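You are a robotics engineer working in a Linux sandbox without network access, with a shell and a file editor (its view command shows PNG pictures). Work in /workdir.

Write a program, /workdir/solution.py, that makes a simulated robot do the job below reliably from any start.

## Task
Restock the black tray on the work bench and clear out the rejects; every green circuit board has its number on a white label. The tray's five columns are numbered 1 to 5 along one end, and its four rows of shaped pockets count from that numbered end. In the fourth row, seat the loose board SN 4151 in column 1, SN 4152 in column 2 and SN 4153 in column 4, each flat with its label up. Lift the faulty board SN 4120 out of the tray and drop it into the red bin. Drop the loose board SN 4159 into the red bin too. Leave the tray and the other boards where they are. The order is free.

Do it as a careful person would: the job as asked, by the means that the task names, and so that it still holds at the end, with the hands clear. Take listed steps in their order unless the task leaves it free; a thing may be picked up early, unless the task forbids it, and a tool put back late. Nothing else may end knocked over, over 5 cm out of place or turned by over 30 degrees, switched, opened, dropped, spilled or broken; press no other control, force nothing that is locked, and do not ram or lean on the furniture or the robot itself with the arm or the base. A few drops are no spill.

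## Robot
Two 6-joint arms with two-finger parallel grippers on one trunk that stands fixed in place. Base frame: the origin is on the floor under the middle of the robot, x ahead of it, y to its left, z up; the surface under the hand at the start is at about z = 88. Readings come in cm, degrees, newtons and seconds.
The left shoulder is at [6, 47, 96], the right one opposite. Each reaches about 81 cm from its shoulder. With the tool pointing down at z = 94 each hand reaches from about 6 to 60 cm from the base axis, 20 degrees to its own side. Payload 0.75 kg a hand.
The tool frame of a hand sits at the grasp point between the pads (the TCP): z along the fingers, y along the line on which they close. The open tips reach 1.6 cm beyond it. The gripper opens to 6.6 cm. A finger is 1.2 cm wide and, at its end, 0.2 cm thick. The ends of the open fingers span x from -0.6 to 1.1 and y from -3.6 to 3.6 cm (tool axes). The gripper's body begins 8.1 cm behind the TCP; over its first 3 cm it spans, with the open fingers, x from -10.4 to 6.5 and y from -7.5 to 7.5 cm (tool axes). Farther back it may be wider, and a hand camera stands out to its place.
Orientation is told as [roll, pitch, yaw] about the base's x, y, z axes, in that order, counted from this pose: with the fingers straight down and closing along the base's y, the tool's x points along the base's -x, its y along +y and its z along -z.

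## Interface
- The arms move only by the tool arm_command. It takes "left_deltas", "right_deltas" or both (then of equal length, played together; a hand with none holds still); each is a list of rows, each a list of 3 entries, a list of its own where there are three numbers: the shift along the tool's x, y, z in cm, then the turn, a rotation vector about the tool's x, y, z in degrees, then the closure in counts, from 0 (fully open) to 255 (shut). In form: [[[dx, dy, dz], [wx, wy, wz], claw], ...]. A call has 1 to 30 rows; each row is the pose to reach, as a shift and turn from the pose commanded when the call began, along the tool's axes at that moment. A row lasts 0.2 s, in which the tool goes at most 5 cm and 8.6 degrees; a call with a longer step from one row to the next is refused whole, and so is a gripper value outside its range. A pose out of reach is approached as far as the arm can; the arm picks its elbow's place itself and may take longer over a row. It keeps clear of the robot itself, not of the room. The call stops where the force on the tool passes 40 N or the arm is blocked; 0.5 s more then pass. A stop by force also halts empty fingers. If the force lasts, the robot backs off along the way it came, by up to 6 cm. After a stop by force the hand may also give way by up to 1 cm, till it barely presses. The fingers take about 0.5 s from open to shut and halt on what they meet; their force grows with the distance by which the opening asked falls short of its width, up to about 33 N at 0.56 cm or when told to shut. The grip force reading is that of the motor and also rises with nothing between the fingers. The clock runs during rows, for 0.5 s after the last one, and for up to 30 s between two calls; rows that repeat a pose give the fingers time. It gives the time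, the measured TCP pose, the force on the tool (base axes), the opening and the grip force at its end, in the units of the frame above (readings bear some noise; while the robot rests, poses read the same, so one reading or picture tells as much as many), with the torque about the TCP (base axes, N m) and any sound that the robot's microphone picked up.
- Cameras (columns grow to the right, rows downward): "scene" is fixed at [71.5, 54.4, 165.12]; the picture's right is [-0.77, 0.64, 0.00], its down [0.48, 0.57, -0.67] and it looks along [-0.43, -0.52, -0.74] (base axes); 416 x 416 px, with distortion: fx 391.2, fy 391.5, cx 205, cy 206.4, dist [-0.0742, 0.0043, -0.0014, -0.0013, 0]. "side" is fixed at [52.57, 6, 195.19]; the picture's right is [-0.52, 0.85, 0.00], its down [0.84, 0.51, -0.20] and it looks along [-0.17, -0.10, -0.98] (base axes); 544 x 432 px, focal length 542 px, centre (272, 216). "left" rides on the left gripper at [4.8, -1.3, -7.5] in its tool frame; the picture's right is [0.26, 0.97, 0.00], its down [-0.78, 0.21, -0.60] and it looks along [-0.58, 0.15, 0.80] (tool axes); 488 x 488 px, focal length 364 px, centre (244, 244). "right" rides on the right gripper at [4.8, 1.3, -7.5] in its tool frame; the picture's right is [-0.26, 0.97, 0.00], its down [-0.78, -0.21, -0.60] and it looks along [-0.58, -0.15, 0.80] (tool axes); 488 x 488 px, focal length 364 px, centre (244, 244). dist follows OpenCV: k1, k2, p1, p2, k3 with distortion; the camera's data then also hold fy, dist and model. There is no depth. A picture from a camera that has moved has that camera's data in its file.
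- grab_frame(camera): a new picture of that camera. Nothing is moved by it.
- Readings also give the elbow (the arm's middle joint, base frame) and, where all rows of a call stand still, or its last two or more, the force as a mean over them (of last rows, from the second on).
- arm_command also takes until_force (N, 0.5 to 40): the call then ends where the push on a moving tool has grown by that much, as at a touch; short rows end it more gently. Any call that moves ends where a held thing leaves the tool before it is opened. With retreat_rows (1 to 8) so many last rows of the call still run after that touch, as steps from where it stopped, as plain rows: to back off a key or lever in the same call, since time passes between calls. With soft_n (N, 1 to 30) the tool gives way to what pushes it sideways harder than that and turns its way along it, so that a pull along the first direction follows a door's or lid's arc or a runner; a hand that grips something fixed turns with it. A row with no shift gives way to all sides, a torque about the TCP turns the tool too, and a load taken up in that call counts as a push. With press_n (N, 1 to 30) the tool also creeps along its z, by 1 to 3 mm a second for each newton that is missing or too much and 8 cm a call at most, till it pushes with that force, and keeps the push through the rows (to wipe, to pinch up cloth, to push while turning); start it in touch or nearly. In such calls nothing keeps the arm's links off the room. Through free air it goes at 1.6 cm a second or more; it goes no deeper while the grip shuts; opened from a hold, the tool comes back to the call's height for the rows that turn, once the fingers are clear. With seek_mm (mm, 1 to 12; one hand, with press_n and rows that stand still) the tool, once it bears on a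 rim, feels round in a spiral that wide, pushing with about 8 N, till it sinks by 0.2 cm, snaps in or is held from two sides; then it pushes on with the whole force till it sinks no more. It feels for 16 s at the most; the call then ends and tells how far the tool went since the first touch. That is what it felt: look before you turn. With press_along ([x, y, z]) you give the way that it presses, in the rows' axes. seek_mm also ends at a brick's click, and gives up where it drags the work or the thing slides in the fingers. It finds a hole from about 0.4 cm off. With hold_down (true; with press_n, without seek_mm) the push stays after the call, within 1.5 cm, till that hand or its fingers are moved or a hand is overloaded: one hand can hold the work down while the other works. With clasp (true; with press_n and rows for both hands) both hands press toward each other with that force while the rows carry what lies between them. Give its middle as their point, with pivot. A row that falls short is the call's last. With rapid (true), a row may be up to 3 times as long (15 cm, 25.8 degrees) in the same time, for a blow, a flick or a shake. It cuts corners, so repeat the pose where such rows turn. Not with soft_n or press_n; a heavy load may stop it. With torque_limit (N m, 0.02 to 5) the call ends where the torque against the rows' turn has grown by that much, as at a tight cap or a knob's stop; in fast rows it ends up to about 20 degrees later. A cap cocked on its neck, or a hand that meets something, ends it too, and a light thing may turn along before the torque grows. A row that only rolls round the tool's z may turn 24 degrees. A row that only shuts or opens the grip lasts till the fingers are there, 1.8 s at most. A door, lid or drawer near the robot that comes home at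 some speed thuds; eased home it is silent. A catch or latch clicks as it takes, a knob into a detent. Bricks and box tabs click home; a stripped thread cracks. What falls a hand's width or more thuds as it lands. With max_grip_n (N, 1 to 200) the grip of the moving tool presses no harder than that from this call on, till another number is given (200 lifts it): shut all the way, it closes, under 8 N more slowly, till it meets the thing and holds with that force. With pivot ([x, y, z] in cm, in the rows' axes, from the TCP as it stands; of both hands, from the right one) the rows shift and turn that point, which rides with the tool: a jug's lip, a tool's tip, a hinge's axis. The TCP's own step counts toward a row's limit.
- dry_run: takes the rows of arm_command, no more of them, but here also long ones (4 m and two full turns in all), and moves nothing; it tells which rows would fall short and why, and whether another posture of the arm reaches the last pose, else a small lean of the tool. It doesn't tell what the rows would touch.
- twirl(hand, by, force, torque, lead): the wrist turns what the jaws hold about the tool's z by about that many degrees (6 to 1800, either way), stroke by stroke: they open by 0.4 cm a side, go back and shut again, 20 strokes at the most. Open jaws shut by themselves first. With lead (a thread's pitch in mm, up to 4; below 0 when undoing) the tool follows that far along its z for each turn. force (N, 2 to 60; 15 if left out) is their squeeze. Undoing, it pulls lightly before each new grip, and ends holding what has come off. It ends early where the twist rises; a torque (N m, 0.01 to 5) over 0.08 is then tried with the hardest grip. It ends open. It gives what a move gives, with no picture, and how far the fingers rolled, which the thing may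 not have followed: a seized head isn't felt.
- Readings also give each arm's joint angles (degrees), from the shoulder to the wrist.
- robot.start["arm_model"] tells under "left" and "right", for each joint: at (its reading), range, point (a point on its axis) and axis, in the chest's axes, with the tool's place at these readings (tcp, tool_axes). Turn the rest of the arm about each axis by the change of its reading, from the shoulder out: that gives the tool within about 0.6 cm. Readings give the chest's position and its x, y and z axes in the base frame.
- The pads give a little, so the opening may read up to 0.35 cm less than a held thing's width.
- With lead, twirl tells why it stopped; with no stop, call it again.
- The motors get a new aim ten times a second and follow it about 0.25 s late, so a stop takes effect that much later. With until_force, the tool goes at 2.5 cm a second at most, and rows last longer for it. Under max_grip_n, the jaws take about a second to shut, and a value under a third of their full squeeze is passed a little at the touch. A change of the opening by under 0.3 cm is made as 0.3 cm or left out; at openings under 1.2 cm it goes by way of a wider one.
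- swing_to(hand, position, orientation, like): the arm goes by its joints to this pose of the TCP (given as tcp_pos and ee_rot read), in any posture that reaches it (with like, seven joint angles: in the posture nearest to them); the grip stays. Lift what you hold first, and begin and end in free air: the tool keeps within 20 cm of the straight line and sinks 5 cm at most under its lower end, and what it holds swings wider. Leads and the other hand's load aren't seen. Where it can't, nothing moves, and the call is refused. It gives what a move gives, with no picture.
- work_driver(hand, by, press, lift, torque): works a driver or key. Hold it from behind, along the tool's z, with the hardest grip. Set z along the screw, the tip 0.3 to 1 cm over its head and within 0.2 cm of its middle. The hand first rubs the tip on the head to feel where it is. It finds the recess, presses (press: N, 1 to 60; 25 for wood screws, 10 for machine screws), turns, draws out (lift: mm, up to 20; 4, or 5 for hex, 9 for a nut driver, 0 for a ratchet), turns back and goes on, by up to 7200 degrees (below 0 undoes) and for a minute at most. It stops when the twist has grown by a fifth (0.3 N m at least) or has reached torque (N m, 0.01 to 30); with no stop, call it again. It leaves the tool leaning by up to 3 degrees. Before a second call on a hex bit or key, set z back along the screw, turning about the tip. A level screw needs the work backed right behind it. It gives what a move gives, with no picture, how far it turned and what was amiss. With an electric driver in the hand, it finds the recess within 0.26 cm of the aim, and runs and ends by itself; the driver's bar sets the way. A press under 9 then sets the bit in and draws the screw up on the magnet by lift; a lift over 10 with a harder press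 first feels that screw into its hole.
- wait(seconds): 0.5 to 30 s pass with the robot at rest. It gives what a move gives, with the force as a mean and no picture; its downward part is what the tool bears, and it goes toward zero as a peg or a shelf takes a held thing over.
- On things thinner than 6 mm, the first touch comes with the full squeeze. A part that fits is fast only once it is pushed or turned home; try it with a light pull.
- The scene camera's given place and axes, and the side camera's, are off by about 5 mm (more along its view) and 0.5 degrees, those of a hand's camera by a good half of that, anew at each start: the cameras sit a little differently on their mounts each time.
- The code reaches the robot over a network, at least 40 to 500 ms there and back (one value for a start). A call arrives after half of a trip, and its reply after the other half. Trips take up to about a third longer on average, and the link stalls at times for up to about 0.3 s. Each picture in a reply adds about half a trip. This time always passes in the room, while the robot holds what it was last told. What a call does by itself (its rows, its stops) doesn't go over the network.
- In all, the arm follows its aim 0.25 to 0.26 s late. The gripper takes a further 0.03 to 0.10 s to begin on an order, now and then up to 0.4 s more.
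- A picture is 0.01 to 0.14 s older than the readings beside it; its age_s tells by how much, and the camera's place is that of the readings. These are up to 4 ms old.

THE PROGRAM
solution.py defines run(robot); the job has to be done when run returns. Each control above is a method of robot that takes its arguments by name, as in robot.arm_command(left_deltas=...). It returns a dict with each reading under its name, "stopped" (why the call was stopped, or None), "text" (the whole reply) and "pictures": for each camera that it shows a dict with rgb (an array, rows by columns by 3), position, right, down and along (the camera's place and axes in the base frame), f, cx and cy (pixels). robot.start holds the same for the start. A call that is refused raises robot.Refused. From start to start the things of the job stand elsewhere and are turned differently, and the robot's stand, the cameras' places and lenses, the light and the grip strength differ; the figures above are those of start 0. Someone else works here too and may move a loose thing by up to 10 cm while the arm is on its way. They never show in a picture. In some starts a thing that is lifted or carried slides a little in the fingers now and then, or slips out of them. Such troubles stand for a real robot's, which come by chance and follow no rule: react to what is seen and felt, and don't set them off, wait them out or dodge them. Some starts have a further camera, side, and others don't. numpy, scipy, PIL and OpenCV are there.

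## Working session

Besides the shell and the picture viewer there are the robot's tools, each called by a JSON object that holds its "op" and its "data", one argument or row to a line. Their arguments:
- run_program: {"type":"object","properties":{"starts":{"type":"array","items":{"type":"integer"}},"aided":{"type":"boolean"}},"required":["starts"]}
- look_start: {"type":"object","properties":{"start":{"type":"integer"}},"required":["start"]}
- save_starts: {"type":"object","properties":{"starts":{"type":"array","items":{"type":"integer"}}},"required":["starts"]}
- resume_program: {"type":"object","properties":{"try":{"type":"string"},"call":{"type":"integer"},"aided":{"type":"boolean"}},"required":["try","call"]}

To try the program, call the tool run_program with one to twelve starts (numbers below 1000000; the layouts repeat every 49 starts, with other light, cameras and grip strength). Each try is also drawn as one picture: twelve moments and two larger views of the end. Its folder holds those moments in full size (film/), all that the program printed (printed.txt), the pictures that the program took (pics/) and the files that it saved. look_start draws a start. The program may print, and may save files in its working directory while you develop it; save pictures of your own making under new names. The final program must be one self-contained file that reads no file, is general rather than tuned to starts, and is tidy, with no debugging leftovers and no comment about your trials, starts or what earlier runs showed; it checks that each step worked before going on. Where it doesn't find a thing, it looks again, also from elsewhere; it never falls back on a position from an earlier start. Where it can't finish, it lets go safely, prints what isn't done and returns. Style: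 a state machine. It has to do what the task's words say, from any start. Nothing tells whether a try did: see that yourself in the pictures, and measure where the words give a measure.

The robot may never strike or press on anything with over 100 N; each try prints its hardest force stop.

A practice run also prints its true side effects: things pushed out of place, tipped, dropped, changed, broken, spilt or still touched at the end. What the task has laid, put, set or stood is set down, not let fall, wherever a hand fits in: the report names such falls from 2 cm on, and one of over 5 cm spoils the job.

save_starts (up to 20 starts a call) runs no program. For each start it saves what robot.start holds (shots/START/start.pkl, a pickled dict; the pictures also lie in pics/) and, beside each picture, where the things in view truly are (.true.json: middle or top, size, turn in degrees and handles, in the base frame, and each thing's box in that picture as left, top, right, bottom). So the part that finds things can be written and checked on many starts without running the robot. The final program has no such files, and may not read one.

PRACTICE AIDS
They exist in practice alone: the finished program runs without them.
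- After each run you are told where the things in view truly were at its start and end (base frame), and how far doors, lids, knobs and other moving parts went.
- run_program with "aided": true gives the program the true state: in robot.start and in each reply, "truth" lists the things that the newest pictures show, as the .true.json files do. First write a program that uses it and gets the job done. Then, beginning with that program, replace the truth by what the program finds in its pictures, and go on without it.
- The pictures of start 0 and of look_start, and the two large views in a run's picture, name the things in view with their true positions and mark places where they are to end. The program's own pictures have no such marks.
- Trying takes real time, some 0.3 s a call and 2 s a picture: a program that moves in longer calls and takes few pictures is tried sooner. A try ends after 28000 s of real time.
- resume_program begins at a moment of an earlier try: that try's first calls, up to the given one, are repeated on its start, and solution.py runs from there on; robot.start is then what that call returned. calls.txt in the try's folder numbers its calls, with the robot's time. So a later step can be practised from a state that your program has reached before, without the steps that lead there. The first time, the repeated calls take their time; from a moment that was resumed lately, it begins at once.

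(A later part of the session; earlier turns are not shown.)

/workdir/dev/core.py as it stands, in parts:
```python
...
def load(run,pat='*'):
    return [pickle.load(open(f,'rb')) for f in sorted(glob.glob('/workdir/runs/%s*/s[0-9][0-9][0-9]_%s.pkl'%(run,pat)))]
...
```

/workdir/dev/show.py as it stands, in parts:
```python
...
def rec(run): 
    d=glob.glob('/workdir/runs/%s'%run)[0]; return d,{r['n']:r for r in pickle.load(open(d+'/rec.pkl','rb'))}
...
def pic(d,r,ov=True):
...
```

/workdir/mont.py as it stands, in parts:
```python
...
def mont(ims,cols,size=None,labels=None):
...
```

```bash
cd /workdir && cat src/50_arm.py src/40_tray.py; cat build.py; ls dev; cat dev/resume.py dev/drop.py dev/show.py dev/ed.py
```

```text
# ---------------------------------------------------------------- an arm

JOINTS = [0, 1, 3, 4, 5, 6]
SLACK = np.array([0.2, 0.9, 0.3, 0.2, 0.2, 0.2])           # how far friction makes a joint trail its command
JITTER = np.array([0.12, 0.25, 0.2, 0.15, 0.15, 0.15])     # how unevenly it follows a small step
ERROR_WEIGHTS = np.array([1, 1, 0.7, 2.5, 2.5, 4.5])       # per cm of shift and per radian of turn
REACH, FULL_REACH = 58.0, 58.9                             # from the shoulder to the wrist: as planned, and at most
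CRUISE = BENCH + 9.5                                       # nothing that travels is lower than this
ROW_SHIFT, ROW_TURN = 2.2, 5.0


class Arm:
    """Moves one arm. Joint angles are as read; poses are true ones, with the joints' offsets allowed for."""

    def __init__(self, robot, name):
        self.robot, self.name, self.side = robot, name, 1 if name == 'left' else -1
        start, model = robot.start, robot.start['arm_model'][name]
        chest = pose(rotation_of(start['chest axes']), start['chest position'])
        axes = np.array(model['axis'])[JOINTS] @ chest[:3, :3].T
        self.axes = axes / np.linalg.norm(axes, axis=1, keepdims=True)
        self.points = apply(chest, np.array(model['point'])[JOINTS])
        self.zero = np.array(model['at'])[JOINTS]
        self.zero_pose = chest @ pose(rotation_of(model['tool_axes']), model['tcp'])
        self.limits = np.array(model['range'])[JOINTS] + (4, -4)
        self.shoulder = self.points[1]
        self.offsets, self.slack = np.zeros(6), np.zeros(6)
        self.strain = np.zeros(6)       # how much more than by their slack the joints have stayed behind
        self.mount = MOUNTS[name]
        self.claw = claw_for(start[name + '_opening'])
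        self.load = self.way = None     # the held board's pose in the tool frame, and the way in which it is held
        self.cruise = CRUISE
        self.read(start)
        self.free_opening = self.opening

    def read(self, reply):
        """Takes in a reply; the finely read TCP makes up for the rounding of the joint angles."""
        joints = np.array(reply[self.name + '_joint angles'])[JOINTS]
        T, J = self.chain(joints)
        self.joints = joints + J[:3].T @ np.linalg.solve(J[:3] @ J[:3].T + 0.02 * np.eye(3),
                                                         reply[self.name + '_tcp_pos'] - T[:3, 3])
        self.opening = reply[self.name + '_opening']

    # -- kinematics

    def chain(self, angles):
        """The tool's pose, and its shift and turn (radians) for a degree of each joint."""
        T, axes, points = np.eye(4), np.zeros((6, 3)), np.zeros((6, 3))
        for k, (axis, point) in enumerate(zip(self.axes, self.points)):
            axes[k], points[k] = T[:3, :3] @ axis, apply(T, point)
            R = turn(axis * (angles[k] - self.zero[k]))
            T = T @ pose(R, point - R @ point)
        T = T @ self.zero_pose
        return T, np.radians(np.c_[np.cross(axes, T[:3, 3] - points), axes].T)

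    def tool_at(self, joints):
        return self.chain(joints + self.offsets)[0]

    @property
    def tool(self):
        return self.tool_at(self.joints)

    @property
    def touching(self):
        """Whether something pushes the empty fingers sideways."""
        return self.load is None and abs(self.opening - self.free_opening) > 0.07

    def solve(self, goal, joints=None):
        """Joint angles for a pose, nearest to the given ones if any; None where the joints can't get there."""
        fresh = joints is None
        if fresh:
            now, wanted = (apply(T, WRIST) - self.shoulder for T in (self.zero_pose, goal))
            swing = wrap(math.degrees(math.atan2(wanted[1], wanted[0]) - math.atan2(now[1], now[0])))
            joints = np.array([self.zero[0] + swing * self.axes[0, 2], 15, 70, 0, 95, 0])
            T, J = self.chain(joints)
            joints[5] = yaw_of(inv(T) @ goal) * np.sign(J[3:, 5] @ T[:3, 2])
        for _ in range(30):
            T, J = self.chain(joints + self.offsets)
            error = np.r_[goal[:3, 3] - T[:3, 3], np.radians(turn_vector(goal[:3, :3] @ T[:3, :3].T))]
            step = np.linalg.lstsq(J, error, rcond=1e-6)[0]
            joints = joints + step / max(1, np.abs(step).max() / 15)
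            if np.abs(step).max() < 0.02:
                joints = wrap(joints) if fresh else joints
                margin = 0 if fresh else 3.5
                return joints if np.all((joints > self.limits[:, 0] - margin) & (joints < self.limits[:, 1] + margin)) else None
        return None

    def solve_about(self, goal):
        """Like solve, but with a small turn about the fingers or less lean where a joint is at its end."""
        for share, yaw in itertools.product((0, 0.3, 0.6, 1), (0, 5, -5, 10, -10)):
            joints = self.solve(self.aloft(pose(turn(share * righting(goal)) @ goal[:3, :3], goal[:3, 3]) @ flat(0, 0, 0, yaw)))
            if joints is not None:
                return joints
        return None

    def stretch(self, T):
        return np.linalg.norm(apply(T, WRIST) - self.shoulder)

    def within_reach(self, T, reach=REACH):
        """The pose, leant about the TCP as far as needed to bring the wrist within reach."""
        for _ in range(25):
            excess = self.stretch(T) - reach
            if excess < 0.01:
                break
            axis = np.cross(T[:3, 2], apply(T, WRIST) - self.shoulder)
            T = pose(turn(axis / np.linalg.norm(axis) * min(2.8 * excess, 5)) @ T[:3, :3], T[:3, 3])
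        return T

    def aloft(self, T):
        """The pose, raised until the hand and its load are above everything on the bench."""
        points = hand_points(self.opening)
        if self.load is not None:
            points = np.vstack([points, apply(self.load, BOARD_BOX)])
        for _ in range(3):
            T = self.within_reach(T)
            T = raised(T, max(0, self.cruise - apply(T, points)[:, 2].min()))
        return self.within_reach(T)

    # -- motion

    def command(self, rows):
        try:
            reply = self.robot.arm_command(**{self.name + '_deltas': rows})
        except self.robot.Refused as refusal:
            raise Setback(f'the {self.name} arm refused a move: {refusal}')
        self.read(reply)
        if reply['stopped']:
            self.slack = np.zeros(6)
            raise Setback(f'the {self.name} arm was stopped: {reply["stopped"]}')
        if self.load is not None and self.opening < EMPTY:
            raise Setback('the board has slipped out of the fingers')

    def play(self, path):
        """One call through these joint angles, each joint commanded ahead by its slack."""
        origin = inv(self.chain(self.joints + self.slack)[0])
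        poses, slack = [np.eye(4)], self.slack
        for before, joints in zip([self.joints, *path], path):
            slack = np.clip(slack + 15 * (joints - before), -SLACK, SLACK)
            last, T = poses[-1], origin @ self.chain(joints + slack)[0]
            count = math.ceil(max(np.divide(gap(last, T), (4.5, 8))) + 1e-9)
            poses += [between(last, T, (k + 1) / count) for k in range(count)]
        self.command([[T[:3, 3].tolist(), turn_vector(T).tolist(), self.claw] for T in poses[1:] + poses[-1:] * 2])
        behind = path[-1] + slack - self.joints
        self.slack = np.clip(behind, -SLACK, SLACK)
        self.strain = self.strain + behind - self.slack
        if gap(self.tool, self.tool_at(path[-1]))[0] > 2.5:
            raise Setback(f'the {self.name} arm fell short')

    def follow(self, path, pace=1.0):
        """Goes through these joint angles, easing in and out."""
        if any(joints is None for joints in path):
            raise Setback(f'the way is out of the {self.name} arm\'s reach')
        path = np.array([self.joints, *path])
        poses = [self.tool_at(joints) for joints in path]
        lengths = np.cumsum([0] + [max(np.divide(gap(A, B), (ROW_SHIFT, ROW_TURN))) / pace + 1e-6
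                                   for A, B in zip(poses, poses[1:])])
        if lengths[-1] < 0.1:
            return
        parts = math.ceil(lengths[-1] / 15)
        for part in range(parts):
            u = np.linspace(0, 1, math.ceil(1.5 * lengths[-1] / parts) + 2)[1:]
            at = (part + u * u * (3 - 2 * u)) * lengths[-1] / parts
            self.play(np.array([np.interp(at, lengths, column) for column in path.T]).T)

    def trace(self, poses, pace):
        """Goes through these poses, which are close to each other."""
        path = [self.joints]
        for T in poses:
            if path[-1] is not None:
                path.append(self.solve(self.within_reach(T, FULL_REACH), path[-1]))
        self.follow(path[1:], pace)

    def move(self, goal, pace=1.0):
        """Goes straight to a pose."""
        count = math.ceil(max(np.divide(gap(self.tool, goal), (1.5, 4))) + 1e-9)
        self.trace([between(self.tool, goal, (k + 1) / count) for k in range(count)], pace)

    def rise(self):
        self.move(self.aloft(self.tool), 0.6)

    def travel(self, goal):
        """Goes straight up, across above everything on the bench, and to the pose above `goal`."""
        last = self.solve_about(goal)
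        if last is None:
            raise Setback(f'the place is out of the {self.name} arm\'s reach')
        self.rise()
        start, end, path = self.tool[:3, 3], self.tool_at(last)[:3, 3], []
        for share in np.linspace(0, 1, 21)[1:]:
            joints = self.joints + share * (last - self.joints)
            path.append(self.solve(self.aloft(pose(self.tool_at(joints)[:3, :3], start + share * (end - start))), joints))
        self.follow(path)

    def miss(self, goal, focus):
        """The weighted error from the goal at the point `focus` of the tool, and how each joint changes it."""
        T, J = self.chain(self.joints + self.offsets)
        J[:3] += np.cross(J[3:].T, T[:3, :3] @ focus).T
        error = np.r_[apply(goal, focus) - apply(T, focus), np.radians(turn_vector(goal[:3, :3] @ T[:3, :3].T))]
        return error * ERROR_WEIGHTS, J * ERROR_WEIGHTS[:, None]

    def nudge(self, goal, focus):
        """One small step toward the goal, with only those joints whose move gains more than its jitter costs."""
        error, J = self.miss(goal, focus)
        best, least = None, error @ error
        for chosen in map(np.array, itertools.product((False, True), repeat=6)):
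            if chosen.any():
                step = np.zeros(6)
                step[chosen] = np.linalg.lstsq(J[:, chosen], error, rcond=None)[0]
                noise = chosen * (JITTER + 0.15 * np.abs(np.sign(step) * SLACK - self.slack))
                cost = np.sum((error - J @ step) ** 2) + np.sum((J * noise) ** 2)
                if cost < least and np.abs(step).max() < 6:
                    best, least = step, cost
        if best is not None:
            rows = math.ceil(np.linalg.norm(error) / 0.25)
            self.play([self.joints + best * (k + 1) / rows for k in range(rows)])
        return best is not None

    def settle(self, goal, focus, tolerance):
        """Goes straight to a pose nearby and corrects what friction leaves."""
        goal, self.strain = self.within_reach(goal, FULL_REACH), np.zeros(6)
        if np.linalg.norm(self.miss(goal, focus)[0]) > 1.3 or gap(self.tool, goal)[1] > 2.5:
            self.move(goal, 0.5)
        for _ in range(6):
            if np.linalg.norm(self.miss(goal, focus)[0]) < tolerance or self.touching or not self.nudge(goal, focus):
                break
            if gap(self.tool, self.tool_at(self.joints + self.strain))[0] > 1.2:
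                raise Setback(f'something is in the {self.name} hand\'s way')

    def set_opening(self, width):
        claw = claw_for(width)
        if claw != self.claw:
            self.claw = claw
            self.command([[[0, 0, 0], [0, 0, 0], claw]] * 4)
        self.free_opening = self.opening



# ---------------------------------------------------------------- the tray
# Tray frame: origin in the middle of the insert's top, x toward the numbered end, y toward column 5.

POCKETS = [(row, column) for row in range(1, 5) for column in range(1, 6)]
INSERT_HEIGHT = 4.35
SEAT_DEPTH = 1.09
TRAY_OUTER, TRAY_INNER, TRAY_RIM = (29.0, 21.0), (27.3, 19.3), 3.2
POCKET_OUTLINE = [[(-4.9, -2.6), (-4.9, -2.0)], [(-4.95, -1.87), (-5.25, -1.77), (-5.5, -1.4), (-5.55, -1.0), (-5.5, -0.6),
                  (-5.25, -0.23), (-4.95, -0.13)], [(-4.9, 0.0), (-4.9, 0.7)], [(-4.35, 1.24), (-1.8, 1.24)],
                  [(-1.68, 1.35), (-1.68, 2.6)], [(-1.1, 3.15), (4.35, 3.15)], [(4.9, 2.6), (4.9, -2.6)],
                  [(4.35, -3.15), (-4.35, -3.15)]]


def pocket_middle(row, column):
    return np.transpose([16.2 - 11.2 * (row - 1), 7.35 * (column - 3), 0 * row])


def seat(row, column):
    """Pose of a seated board in the tray's frame."""
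    return pose(None, pocket_middle(row, column) - (0, 0, SEAT_DEPTH))


def insert_distance(points):
    """The least distance of points (tray frame) from the insert with its pockets; height counts fourfold."""
    row = np.clip(np.round(1 + (16.2 - points[:, 0]) / 11.2), 1, 4)
    column = np.clip(np.round(3 + points[:, 1] / 7.35), 1, 5)
    x, y = (points - pocket_middle(row, column))[:, :2].T
    beside = [-box_distance(np.c_[x, y], -4.9, 4.9, -3.15, 1.24), -box_distance(np.c_[x, y], -1.68, 4.9, -3.15, 3.15),
              beyond(*(np.abs(points[:, :2]) - TRAY_OUTER).T)]
    return beyond(np.max(beside, axis=0), 4 * points[:, 2]).min()


def pocket_edges(cells):
    """Points and tangents on the rims of these pockets."""
    points, tangents = edge_points(POCKET_OUTLINE, 0.35)
    return np.vstack([points + pocket_middle(*cell) for cell in cells]), np.vstack([-tangents] * len(cells))


def spread(point, shift, angle):
    """Covariance of a pose that is uncertain by `shift` cm and `angle` degrees about this point of its frame."""
    lever = np.eye(6)
    lever[:3, 3:] = np.cross(np.eye(3), point)
    return lever @ np.diag([shift ** 2] * 3 + [math.radians(angle) ** 2] * 3) @ lever.T


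def fit_pockets(view, T, cells, reaches, covariance):
    """Fits pocket rims, starting from the tray's pose T (camera frame) with this covariance.

    Gives the pose, for each pocket the number of points looked for and found, and the new covariance."""
    points, tangents = pocket_edges(cells)

    def shown(T):
        P = apply(T, points)
        return view.shows(P) & (np.linalg.norm(P, axis=1) < min(60, 2.6 * inv(T)[2, 3]))
    image = view.features[..., 0] - 12 * np.maximum(view.features[..., 1] - 0.02, 0)
    prior = np.linalg.inv(covariance)
    T, looked, found, information = fit_edges(view, image, T, points, tangents, reaches, (T, prior), shown)
    return T, *(a.reshape(len(cells), -1).sum(axis=1) for a in (looked, found)), np.linalg.inv(prior + information / 4)


def find_tray(view, sightings, expected=None):
    """The tray's pose (camera frame), from a board in one of its pockets and the extent of the pockets' lattice.

    A roughly expected pose helps where the picture shows too little of the lattice's ends."""
    cells = [(row, column) for row in range(-3, 6) for column in range(-4, 7)]
    for sighting in sorted(sightings, key=lambda s: s.pose[2, 3] / s.share):
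        T = sighting.pose @ inv(seat(1, 1))
        for span, reaches in ((0, (5, 3)), (1, (7, 4)), (2, (7, 4)), (5, (5, 3))):
            near = [cell for cell in cells if max(abs(cell[0] - 1), abs(cell[1] - 1)) <= span]
            T, looked, found, _ = fit_pockets(view, T, near, reaches, spread(pocket_middle(1, 1), 0.5, 1))
            if found[near.index((1, 1))] < max(20, 0.5 * looked[near.index((1, 1))]):
                break
        else:
            support = dict(zip(cells, found - 0.35 * looked))
            scores = {p: sum(support[r - p[0] + 1, c - p[1] + 1] for r, c in POCKETS) for p in POCKETS}
            for pocket in POCKETS if expected is not None else ():
                scores[pocket] += 40 * (gap(expected @ seat(*pocket), sighting.pose)[0] < 3.5)
            second, best = sorted(POCKETS, key=scores.get)[-2:]
            if scores[best] > 100 and scores[best] - scores[second] > 25:
                return T @ seat(1, 1) @ inv(seat(*best))
    return None
import glob,sys,textwrap
parts=[open(f).read().strip('\n') for f in sorted(glob.glob('/workdir/src/*.py'))]
face=open('/workdir/dev/face.txt').read().replace('\n','')
data="# ---------------------------------------------------------------- data\n\n# The top face of a board, as a JPEG picture on FACE_GRID.\nBOARD_FACE = (\n"+'\n'.join("    '%s'"%l for l in textwrap.wrap(face,116))+")\n"
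s='\n\n\n'.join(parts)+'\n\n\n'+data
if 'dev' in sys.argv: s+=open('/workdir/dev/debug.py').read()
for a in sys.argv[1:]:
    if a.endswith('.py'): s+=open('/workdir/dev/'+a).read()
    if '=' in a: s+='\n'+a+'\n'
open('/workdir/solution.py','w').write(s)
compile(s,'solution.py','exec'); print(len(s.splitlines()),'lines')
board60.png
boardtop60.png
core.py
debug.py
drop.py
e1.py
e2.py
e3.py
e4.py
ed.py
explib.py
face.txt
labels.pkl
layouts.py
mkboard.py
mkboard2.py
mkboard3.py
mkdata.py
poses0.pkl
poses1.pkl
poses2.pkl
resume.py
sb.py
show.py
t1.py
t10.py
t11.py
t12.py
t13.py
t14.py
t15.py
t16.py
t17.py
t18.py
t19.py
t2.py
t20.py
t21.py
t22.py
t23.py
t24.py
t25.py
t26.py
t27.py
t28.py
t29.py
t3.py
t30.py
t31.py
t32.py
t33.py
t34.py
t35.py
t36.py
t37.py
t4.py
t5.py
t6.py
t7.py
t8.py
t9.py
trayviews.pkl

# ================= resumed cases (development only) =================
# robot time: lost number, lost at, home, numbers still to do besides
_CASES = {1100.7: (4151, (38.3, -25.6), (40.5, -36), []), 414.0: (4152, (37.6, -17.9), (39.15, -40.4), []), 470.5: (4152, (34.4, -20.8), (35.9, -37.6), []),
          346.8: (4153, (38.3, 13.7), (42.3, 21.35), []), 309.6: (4153, (42.8, 17.8), (47.2, 26.1), []), 183.8: (4159, (32.9, 20.8), (44, 24), [4153]),
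          1343.0: (4120, (30.8, 19.4), (44, 24), []), 186.6: (4159, (37, 27.9), (41, 30), [4153]), 1004.5: (4120, (32.2, 30), (42, 38), []),
          948.5: (4120, (41, 23.1), (50, 30), []), 0.0: (4153, (42, 18), (46.8, 23.7), [])}
_init0 = Job.__init__
def _init3(self, robot):
    _init0(self, robot)
    t = robot.start['time_s']; key = min(_CASES, key=lambda k: abs(k - t))
    number, lost, home, rest = _CASES[key if abs(key - t) < 15 else 0.0]
    log('case', t, number)
    for o in self.orders:
        if o.number == number:
            o.lost_at, o.home, o.from_tray = np.array([*lost, 98.]), np.array([*home, 88.]), False
            self.spots.append(np.array(home, float))
        elif o.number not in rest:
            o.done = o.reviewed = True
Job.__init__ = _init3

# ================= emulated drops (development only) =================
_DROP = {'rng': None, 'count': {}, 'job': None}
_cmd = Arm.command
def _cmd2(self, rows):
    job = _DROP['job']
    if self.load is not None and _ST['state'] in ('carry_to_pocket', 'carry_to_bin') and _DROP['count'].get(job.order.number, 0) < DROPS:
        origin = self.chain(self.joints + self.slack)[0]
        for k in range(1, len(rows) - 2):
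            speed = np.linalg.norm((origin[:3, :3] @ np.subtract(rows[k][0], rows[k - 1][0]))[:2])
            if _DROP['rng'].random() < HAZARD * (0.15 + min(speed, 1)):
                _DROP['count'][job.order.number] = _DROP['count'].get(job.order.number, 0) + 1
                claw = round(255 * (1 - (self.opening + 0.5) / FULL_OPENING))
                self.read(self.robot.arm_command(**{self.name + '_deltas': rows[:k] + [[r[0], r[1], claw] for r in rows[k:k + 3]]}))
                self.read(self.robot.arm_command(**{self.name + '_deltas': [[[0, 0, 0], [0, 0, 0], 255]] * 4}))
                self.slack = np.zeros(6)
                log('DROPPED', job.order.number, apply(self.tool, self.load[:3, 3]))
                raise Setback('(drop)')
    _cmd(self, rows)
Arm.command = _cmd2
_init = Job.__init__
def _init2(self, robot):
    _init(self, robot); _DROP['job'] = self
    _DROP['rng'] = np.random.default_rng(int(abs(sum(robot.start['left_tcp_pos']) * 1000)) + SALT)
Job.__init__ = _init2
MAX_SETBACKS = 40
import sys
sys.path.insert(0,'/workdir/dev')
from core import *
def rec(run): 
    d=glob.glob('/workdir/runs/%s'%run)[0]; return d,{r['n']:r for r in pickle.load(open(d+'/rec.pkl','rb'))}
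def getview(d,r,hide=True):
    v=View({**r['pic'],'rgb':cv2.imread(d+'/p%03d.png'%r['n'])[...,::-1]}); v.camera=r['tool']@r['mount']
    if hide: hide_fingers(v,r['mount'],r['opening'])
    return v
def pic(d,r,ov=True):
    v=getview(d,r)
    if not ov: return v.rgb[...,::-1].astype(np.uint8).copy()
    C=inv(v.camera)
    im=overlay(v,tray=None if r['tray'] is None else C@r['tray'])
    if r['load'] is not None: draw(im,v,inv(r['mount'])@r['load'],BOARD_OUTLINE)
    if r['bin'] is not None:
        x,y=BIN_OUTER; P=[(-x,-y,6),(-x,y,6),(x,y,6),(x,-y,6)]
        if apply(C@r['bin'],P)[:,2].min()>1: draw(im,v,C@r['bin'],P,(255,255,0))
    return im
if __name__=='__main__':
    d,R=rec(sys.argv[1]); ns=[int(a) for a in sys.argv[2:] if a.isdigit()]
    cv2.imwrite('/workdir/v/a.png',mont([pic(d,R[n],'raw' not in sys.argv) for n in ns],3 if len(ns)!=4 else 2,labels=['%d %s'%(n,R[n]['state']) for n in ns]))
def sub(f,a,b,n=1):
    f='/workdir/'+f; s=open(f).read(); assert s.count(a)>=1,(f,a); assert n==0 or s.count(a)==n,(f,a,s.count(a)); open(f,'w').write(s.replace(a,b))
def between(f,a,b,new):
    f='/workdir/'+f; s=open(f).read(); i=s.index(a); j=s.index(b,i) if b else len(s); open(f,'w').write(s[:i]+new+s[j:])
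```

```bash
cd /workdir && ls runs | tr '\n' ' '; ls shots | tr '\n' ' '; cat dev/debug.py
```

```text
003_start0 004_start0 005_start0 005_start13 005_start3 006_start0 007_start0 007_start10 007_start5 007_start6 008_start0 008_start10 008_start12 008_start15 008_start2 008_start23 008_start36 008_start6 009_start1 009_start10 009_start11 009_start12 009_start14 009_start3 009_start31 009_start32 009_start38 009_start7 010_start13 010_start16 010_start17 010_start18 010_start19 010_start20 010_start21 010_start22 010_start4 010_start5 010_start8 010_start9 011_start24 011_start25 011_start26 011_start27 011_start28 011_start29 011_start30 011_start33 011_start34 011_start35 011_start37 011_start39 012_start0 012_start12 012_start14 012_start15 012_start2 012_start23 012_start27 012_start31 012_start33 012_start36 012_start6 012_start9 013_start12 014_start23 015_start33 016_start27 0 1 10 11 12 13 14 15 16 17 18 19 2 20 21 22 23 24 25 26 27 28 29 3 30 31 32 33 34 35 36 37 38 39 4 5 6 7 8 9 # Notes (dev)

# ================= development only =================
import pickle, time, sys, traceback
np.set_printoptions(precision=2, suppress=True, linewidth=220)
_LOG = open('log.txt', 'w'); _REC = []; _ST = {'truth': None, 'state': '', 't': 0, 'n': 0, 'calls': 0}
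def log(*a):
    print('%4d %6.1f' % (_ST['calls'], _ST['t']), *a, file=_LOG, flush=True)
class _Spy:
    def __init__(s, r): s.r = r; s.start = r.start; s.Refused = r.Refused
    def __getattr__(s, name):
        def call(**kw):
            rep = getattr(s.r, name)(**kw)
            _ST['calls'] += 1
            _ST['t'] = rep.get('time_s', _ST['t'])
            if name == 'grab_frame':
                _ST['truth'] = rep.get('truth'); _ST['pic'] = rep['pictures'][kw['camera']]
            if rep.get('stopped'): log('STOPPED', rep['stopped'])
            _ST['rep'] = rep
            return rep
        return call
def _way(I): return min(WAYS, key=lambda w: gap(w.frame @ pose(downward(0, 0)), I)[1] + 10 * np.linalg.norm(apply(I, TIP)[:2] - w.frame[:2, 3]))
def _wn(w): return [k for k, x in enumerate(WAYS) if x is w][0]
def _rel(I, w=None):
    w = w or (_ST['job'].grip.way if _ST['job'].grip and _ST['state'] not in ('inspect', 'peer') else _way(I)); J = inv(w.frame) @ I
    return '%s w%d%s' % (apply(J, TIP), _wn(w), turn_vector(downward(0, 0).T @ J[:3, :3]).round(1))
def _fmt(T): return '%s rpy%s' % (T[:3, 3], Rotation.from_matrix(T[:3, :3]).as_euler('xyz', degrees=True).round(1))
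_look = Scene.look
def _look2(self, arm):
    err = None; view = None; before = self.tray if self.tray_fix else None; load0 = arm.load
    try:
        view = _look(self, arm)
    except Setback as e:
        err = e
    _ST['n'] += 1
    cv2.imwrite('p%03d.png' % _ST['n'], _ST['pic']['rgb'][..., ::-1])
    _REC.append(dict(n=_ST['n'], state=_ST['state'], arm=arm.name, joints=arm.joints, offsets=arm.offsets, tool=arm.tool, mount=arm.mount, opening=arm.opening, load=arm.load, load0=load0,
                     tray0=before, tray=self.tray if self.tray_fix else None, tray_seen=self.tray_seen, bin=self.bin, bench=self.bench, boards=[(b.pose, b.number) for b in self.boards],
                     pic={k: v for k, v in _ST['pic'].items() if k != 'rgb'}, truth=_ST['truth'], calls=_ST['calls']))
    s = '  p%d %s tcp%s op%.2f' % (_ST['n'], arm.name[0], arm.tool[:3, 3], arm.opening)
    if self.tray_seen and before is not None:
        pt = apply(inv(before), arm.tool[:3, 3]) * (1, 1, 0); d = inv(before) @ self.tray
        L = spread(-pt, 1, 0) ; M = np.c_[np.eye(3), -np.cross(np.eye(3), pt)]
        s += ' tray d%s %.2f sd%s' % (apply(d, pt) - pt, gap(before, self.tray)[1], np.sqrt(np.diag(M @ self.tray_fix.covariance @ M.T)))
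    if arm.load is not None and not err:
        I = inv(arm.load); s += ' tip@board%s' % _rel(I) + (' UNSEEN' if arm.load is load0 else '')
    log(s, err or '')
    if err: raise err
    return view
Scene.look = _look2
_watch = Scene.watch
def _watch2(self, arm, view, board):
    b = board.pose; ok = _watch(self, arm, view, board); I = inv(board.pose) @ arm.tool
    log('    watch', ok, board.number, _fmt(board.pose), 'd%.2f' % gap(b, board.pose)[0], 'tip', _rel(I))
    return ok
Scene.watch = _watch2
_scan = Scene.scan
def _scan2(self, arm, view):
    _scan(self, arm, view)
    log('    scan', [(tuple(b.pose[:3, 3].round(1).tolist()), round(yaw_of(b.pose)), round(tilt_of(b.pose)), b.number) for b in self.boards if not self.pocket_of(b)], [self.pocket_of(b) for b in self.boards if self.pocket_of(b)])
Scene.scan = _scan2
_spot = Scene.spot_bin
def _spot2(self, view):
    r = _spot(self, view)
    if self.bin is not None: log('    bin', r, self.bin_sure, self.bin[:2, 3], round(yaw_of(self.bin)))
    return r
Scene.spot_bin = _spot2
_cal = Scene.calibrate
def _cal2(self):
    r = _cal(self)
    if r is not None and len(self.tray_fixes) in (5, 10): log('    cal', self.arms[0].offsets, self.arms[1].offsets, '%.2f' % self.bench, 'rms %.2f' % np.sqrt(np.mean(r[16:] ** 2)), _fmt(self.tray), [a.mount[:3, 3] - MOUNTS[a.name][:3, 3] for a in self.arms])
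Scene.calibrate = _cal2
_le = Job.load_errors
def _le2(self, target):
    e = _le(self, target)
    log('    errors h%.2f' % (inv(self.seat_of(self.order)) @ target)[2, 3], 'mean', e[[0, 1, 2]].mean(0), 'max', np.abs(e).max(0), 'zmin %.2f' % e[:, 2].min())
    return e
Job.load_errors = _le2
_plan = plan_grip
def plan_grip(scene, arms, board, target, *a):
    g = _plan(scene, arms, board, target, *a)
    log('    grip', g and (g.arm.name, '%.1f %.2f' % (g.cost, g.opening), _rel(g.tool, g.way), room(scene, g.arm, board @ g.tool, g.opening)))
    return g
_ap = Job.approach
def approach(self):
    r = _ap(self); g = self.grip
    log('    regrip', round(g.cost, 1), round(g.opening, 2), _rel(g.tool, g.way), room(self.scene, g.arm, self.board.pose @ g.tool, g.opening), 'in pocket', (inv(self.scene.tray @ seat(4, 5)) @ self.board.pose)[:3, 3])
    return r
Job.approach = approach
_fm = fit_mount
def fit_mount(views, mount):
    m = _fm(views, mount); log('    mount', len(views), m if m is None else (m[:3, 3] - mount[:3, 3], turn_vector(inv(mount) @ m))); return m
_ga = View.green_area
def _ga2(self, *a):
    r = _ga(self, *a); log('    green %.1f' % r); return r
View.green_area = _ga2
_bia = bin_is_at
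def bin_is_at(view, T):
    e = BinEvidence([view], T[2, 3], T[:2, 3]); r = _bia(view, T); log('    bin_is_at', r, e.red_area, e.mismatch((*T[:2, 3], yaw_of(T)))); return r
_play = Arm.play
def _play2(self, path):
    q0, s0 = self.joints, self.slack
    _play(self, path)
    if VERBOSE: log('      play n%d' % len(path), path[-1] - q0, 'err', self.joints - path[-1], 's0', s0, 'xyz', self.tool[:3, 3] - self.tool_at(path[-1])[:3, 3])
Arm.play = _play2
VERBOSE = True
def _wrap_state(name):
    f = getattr(Job, name)
    def g(self):
        _ST['state'] = name; log(name.upper(), self.order.number if self.order else '')
        try:
            return f(self)
        except Setback as e:
            log('SETBACK', name, e); raise
    g.__name__ = name
    setattr(Job, name, g)
for _n in 'make_room check_cameras locate_tray calibrate seek search inspect peer line_up prepare approach take lift carry_to_pocket insert release carry_to_bin drop recover put_back review finish turn_over lay_aside'.split():
    if hasattr(Job, _n): _wrap_state(_n)
def run(robot):
    t = time.time()
    try:
        _ST['job'] = Job(_Spy(robot)); _ST['job'].run()
    except Exception:
        log(traceback.format_exc()); print(traceback.format_exc()[-600:])
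    finally:
        pickle.dump(_REC, open('rec.pkl', 'wb'))
        print('pics', _ST['n'], 'calls', _ST['calls'], 'sim %.0f' % _ST['t'], 'real %.0f' % (time.time() - t))
```

View /workdir/start0/pics/000_side.png

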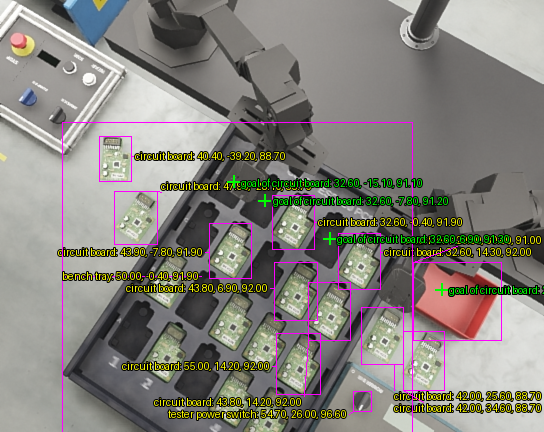

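```bash
cd /workdir && cat > dev/t40.py <<'EOF'
from show import *
import json
# tester facts for all layouts
for s in range(40):
    f=glob.glob('/workdir/shots/%d/pics/*scene*.true.json'%s)
    t=json.load(open(f[0]))
    t=t if isinstance(t,list) else t.get('things',t)
    if s==0: print([ (x['name']) for x in t])
    tray=[x for x in t if 'tray' in x['name']]
    print(s,[(x['name'][:14],x.get('middle') or x.get('top')) for x in t if 'tester' in x['name'] or 'tray' in x['name']])
EOF
python3 dev/t40.py 2>&1 | cut -c1-220 | head -50
grep -n "scan" runs/011_start24/log.txt | head -3 | cut -c1-120; grep -n " p[0-9]* " runs/011_start24/log.txt | sed -n 10,22p | cut -c1-100
```

```text
['circuit board', 'bench tray pocket D1', 'circuit board', 'bench tray pocket D2', 'circuit board', 'bench tray pocket D4', 'circuit board', 'rework bin', 'circuit board', 'circuit board', 'circuit board', 'circuit board
0 [('bench tray poc', [32.6, -15.1, 91.1]), ('bench tray poc', [32.6, -7.8, 91.2]), ('bench tray poc', [32.6, 6.9, 91.3]), ('bench tray', None), ('tester power s', None)]
1 [('bench tray poc', [42.6, -16.8, 91.1]), ('bench tray poc', [42.6, -9.5, 91.1]), ('bench tray poc', [42.6, 5.2, 91.1])]
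2 [('bench tray poc', [35.6, -16.7, 91.1]), ('bench tray poc', [35.6, -9.4, 91.1]), ('bench tray poc', [35.6, 5.3, 91.1]), ('bench tray', None)]
3 [('bench tray poc', [32.6, -16.4, 91.1]), ('bench tray poc', [32.6, -9.1, 91.1]), ('bench tray poc', [32.6, 5.6, 91.1]), ('bench tray', None), ('tester power s', None)]
4 [('bench tray poc', [37.6, -11.6, 91.1]), ('bench tray poc', [37.6, -4.3, 91.1]), ('bench tray poc', [37.6, 10.4, 91.1]), ('tester power s', None), ('bench tray', None)]
5 [('bench tray poc', [32.6, -14.9, 91.1]), ('bench tray poc', [32.6, -7.6, 91.2]), ('bench tray poc', [32.6, 7.1, 91.3]), ('tester power s', None), ('bench tray', None)]
6 [('bench tray poc', [51.2, -16.7, 91.1]), ('bench tray poc', [51.2, -9.4, 91.1]), ('bench tray poc', [51.2, 5.3, 91.1])]
7 [('bench tray poc', [44.8, -16.7, 91.1]), ('bench tray poc', [44.8, -9.4, 91.1]), ('bench tray poc', [44.8, 5.3, 91.1])]
8 [('bench tray poc', [32.6, -17.2, 91.1]), ('bench tray poc', [32.6, -9.9, 91.1]), ('bench tray poc', [32.6, 4.8, 91.1]), ('tester power s', None), ('bench tray', None)]
9 [('bench tray poc', [32.6, -19.3, 91.1]), ('bench tray poc', [32.6, -12.0, 91.1]), ('bench tray poc', [32.6, 2.7, 91.1]), ('bench tray', None)]
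10 [('bench tray poc', [37.6, -29.9, 91.1]), ('bench tray poc', [37.6, -22.6, 91.1]), ('bench tray poc', [37.6, -7.9, 91.1]), ('bench tray', None)]
11 [('bench tray poc', [42.6, -17.5, 91.1]), ('bench tray poc', [42.6, -10.2, 91.1]), ('bench tray poc', [42.6, 4.5, 91.1])]
12 [('bench tray poc', [37.6, -23.3, 91.1]), ('bench tray poc', [37.6, -16.0, 91.1]), ('bench tray poc', [37.6, -1.3, 91.1]), ('bench tray', None), ('tester power s', None)]
13 [('bench tray poc', [32.6, -18.3, 91.1]), ('bench tray poc', [32.6, -11.0, 91.1]), ('bench tray poc', [32.6, 3.7, 91.1]), ('bench tray', None), ('tester power s', None)]
14 [('bench tray poc', [42.6, -17.9, 91.1]), ('bench tray poc', [42.6, -10.6, 91.1]), ('bench tray poc', [42.6, 4.1, 91.1]), ('tester power s', None), ('bench tray', None)]
15 [('bench tray poc', [32.6, -18.9, 91.1]), ('bench tray poc', [32.6, -11.6, 91.1]), ('bench tray poc', [32.6, 3.1, 91.1]), ('bench tray', None)]
16 [('bench tray poc', [32.6, -19.7, 91.1]), ('bench tray poc', [32.6, -12.4, 91.2]), ('bench tray poc', [32.6, 2.3, 91.3]), ('bench tray', None), ('tester power s', None)]
17 [('bench tray poc', [32.6, -18.8, 91.1]), ('bench tray poc', [32.6, -11.5, 91.1]), ('bench tray poc', [32.6, 3.2, 91.1]), ('bench tray', None), ('tester power s', None)]
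18 [('bench tray poc', [36.0, -21.7, 91.1]), ('bench tray poc', [36.0, -14.4, 91.1]), ('bench tray poc', [36.0, 0.3, 91.1]), ('bench tray', None)]
19 [('bench tray poc', [37.6, -23.9, 91.1]), ('bench tray poc', [37.6, -16.6, 91.1]), ('bench tray poc', [37.6, -1.9, 91.1]), ('bench tray', None)]
20 [('bench tray poc', [32.6, -21.0, 91.1]), ('bench tray poc', [32.6, -13.6, 91.1]), ('bench tray poc', [32.6, 1.1, 91.1]), ('tester power s', None), ('bench tray', None)]
21 [('bench tray poc', [40.4, -11.7, 91.1]), ('bench tray poc', [40.4, -4.4, 91.1]), ('bench tray poc', [40.4, 10.3, 91.1]), ('bench tray', None)]
22 [('bench tray poc', [32.6, -10.2, 91.1]), ('bench tray poc', [32.6, -2.9, 91.2]), ('bench tray poc', [32.6, 11.8, 91.3]), ('tester power s', None)]
23 [('bench tray poc', [37.6, -14.7, 91.1]), ('bench tray poc', [37.6, -7.4, 91.2]), ('bench tray poc', [37.6, 7.3, 91.3]), ('tester power s', None), ('bench tray', None)]
24 [('bench tray poc', [36.3, -21.7, 91.1]), ('bench tray poc', [36.3, -14.4, 91.1]), ('bench tray poc', [36.3, 0.3, 91.1]), ('tester power s', None), ('bench tray', None)]
25 [('bench tray poc', [32.6, -22.7, 91.1]), ('bench tray poc', [32.6, -15.4, 91.1]), ('bench tray poc', [32.6, -0.7, 91.1]), ('bench tray', None)]
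26 [('bench tray poc', [32.6, -10.2, 91.1]), ('bench tray poc', [32.6, -2.9, 91.2]), ('bench tray poc', [32.6, 11.8, 91.3]), ('bench tray', None), ('tester power s', None)]
27 [('bench tray poc', [37.6, -16.9, 91.1]), ('bench tray poc', [37.6, -9.6, 91.1]), ('bench tray poc', [37.6, 5.1, 91.1])]
28 [('bench tray poc', [32.6, -18.0, 91.1]), ('bench tray poc', [32.6, -10.7, 91.1]), ('bench tray poc', [32.6, 4.0, 91.1]), ('bench tray', None)]
29 [('bench tray poc', [37.6, -14.9, 91.1]), ('bench tray poc', [37.6, -7.6, 91.2]), ('bench tray poc', [37.6, 7.1, 91.3]), ('bench tray', None)]
30 [('bench tray poc', [32.6, -22.5, 91.1]), ('bench tray poc', [32.6, -15.2, 91.1]), ('bench tray poc', [32.6, -0.5, 91.1]), ('bench tray', None)]
31 [('bench tray poc', [32.6, -29.8, 91.1]), ('bench tray poc', [32.6, -22.5, 91.1]), ('bench tray poc', [32.6, -7.8, 91.1]), ('bench tray', None)]
32 [('bench tray poc', [45.5, -21.7, 91.1]), ('bench tray poc', [45.5, -14.4, 91.1]), ('bench tray poc', [45.5, 0.3, 91.1])]
33 [('bench tray poc', [35.2, -26.7, 91.1]), ('bench tray poc', [35.2, -19.4, 91.1]), ('bench tray poc', [35.2, -4.7, 91.1]), ('bench tray', None)]
34 [('bench tray poc', [40.7, -16.7, 91.1]), ('bench tray poc', [40.7, -9.4, 91.1]), ('bench tray poc', [40.7, 5.3, 91.1]), ('bench tray', None)]
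35 [('bench tray poc', [32.6, -24.5, 91.1]), ('bench tray poc', [32.6, -17.2, 91.1]), ('bench tray poc', [32.6, -2.5, 91.1]), ('bench tray', None)]
36 [('bench tray poc', [32.6, -10.3, 91.1]), ('bench tray poc', [32.6, -3.0, 91.2]), ('bench tray poc', [32.6, 11.7, 91.3]), ('bench tray', None), ('tester power s', None)]
37 [('bench tray poc', [35.9, -16.7, 91.1]), ('bench tray poc', [35.9, -9.4, 91.1]), ('bench tray poc', [35.9, 5.3, 91.1]), ('bench tray', None), ('tester power s', None)]
38 [('bench tray poc', [42.6, -17.7, 91.1]), ('bench tray poc', [42.6, -10.4, 91.1]), ('bench tray poc', [42.6, 4.3, 91.1]), ('bench tray', None)]
39 [('bench tray poc', [32.6, -19.2, 91.1]), ('bench tray poc', [32.6, -11.9, 91.1]), ('bench tray poc', [32.6, 2.8, 91.1]), ('bench tray', None)]
46:  37   90.2     scan [((45.8, -37.3, 88.2), -157, None), ((33.8, -35.3, 88.0), -23, None)] []
51:  40   97.8     scan [((45.8, -37.3, 88.2), -157, None), ((33.8, -35.3, 88.0), -23, None), ((45.5, 28.4, 87.9), 0, No
54:  42  102.5     scan [((45.8, -37.3, 88.2), -157, None), ((33.8, -35.3, 88.0), -23, None), ((45.5, 28.4, 87.9), 0, No
34:  27   66.6   p10 r tcp[ 35.69 -12.54 103.65] op6.61 tray d[ 0.01  0.09 -0.  ] 0.15 sd[0.02 0.01 
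36:  29   71.1   p11 r tcp[ 34.48 -12.7  102.47] op6.61 tray d[ 0.04 -0.03 -0.05] 0.12 sd[0.02 0.02 
38:  31   74.2   p12 r tcp[ 39.54 -12.85 108.2 ] op6.61 tray d[-0.08  0.08  0.05] 0.21 sd[0.02 0.01 
41:  34   83.2   p13 r tcp[ 31.62 -12.61 112.56] op6.61 tray d[ 0.02 -0.01 -0.03] 0.12 sd[0.02 0.01 
45:  37   90.2   p14 r tcp[ 40.81 -39.24 113.12] op6.61 tray d[0.16 0.07 0.13] 0.14 sd[0.09 0.11 0.2
49:  40   97.8   p15 l tcp[ 40.69  28.   112.12] op6.61 
53:  42  102.5   p16 l tcp[ 32.65  17.37 114.2 ] op6.61 tray d[-0.03  0.01 -0.2 ] 0.34 sd[0.04 0.04 
58:  45  115.6   p17 l tcp[45.6  24.49 98.97] op6.61 
64:  49  125.2   p18 l tcp[ 34.06  35.   111.01] op6.61 
70:  52  133.5   p19 l tcp[42.08 26.99 98.86] op6.61 tray d[-0.08  0.05 -0.04] 0.44 sd[0.12 0.1  0.1
75:  55  138.3   p20 l tcp[41.99 27.02 92.74] op2.89 
83:  62  146.7   p21 l tcp[42.3  26.88 91.04] op2.89 
86:  64  148.1   p22 l tcp[42.15 26.93 91.02] op2.89 
```

```bash
cd /workdir && cat > dev/t41.py <<'EOF'
from show import *
ims=[];labs=[]
for run in ['011_start24','011_start26','010_start4','010_start5','009_start12','009_start14','012_start33','012_start23','010_start22']:
    d,R=rec(run)
    c=[r for r in R.values() if r['state']=='calibrate' and r['arm']=='left' and r['tool'][1,3]>r['tray'][1,3]+25] if 1 else []
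    c=[r for r in R.values() if r['state']=='calibrate' and r['arm']=='left' and r['tray'] is not None and r['tool'][1,3]>r['tray'][1,3]+22]
    r=c[0]; ims.append(pic(d,r,False)); labs.append(run+' %d'%r['n'])
cv2.imwrite('/workdir/v/a.png',mont(ims,3,labels=labs))
EOF
sed -i 's/^    c=\[r for r in R.values() if r\[.state.\]==.calibrate. and r\[.arm.\]==.left. and r\[.tool.\].*$//' dev/t41.py; python3 dev/t41.py
```

```text
(no output)
```

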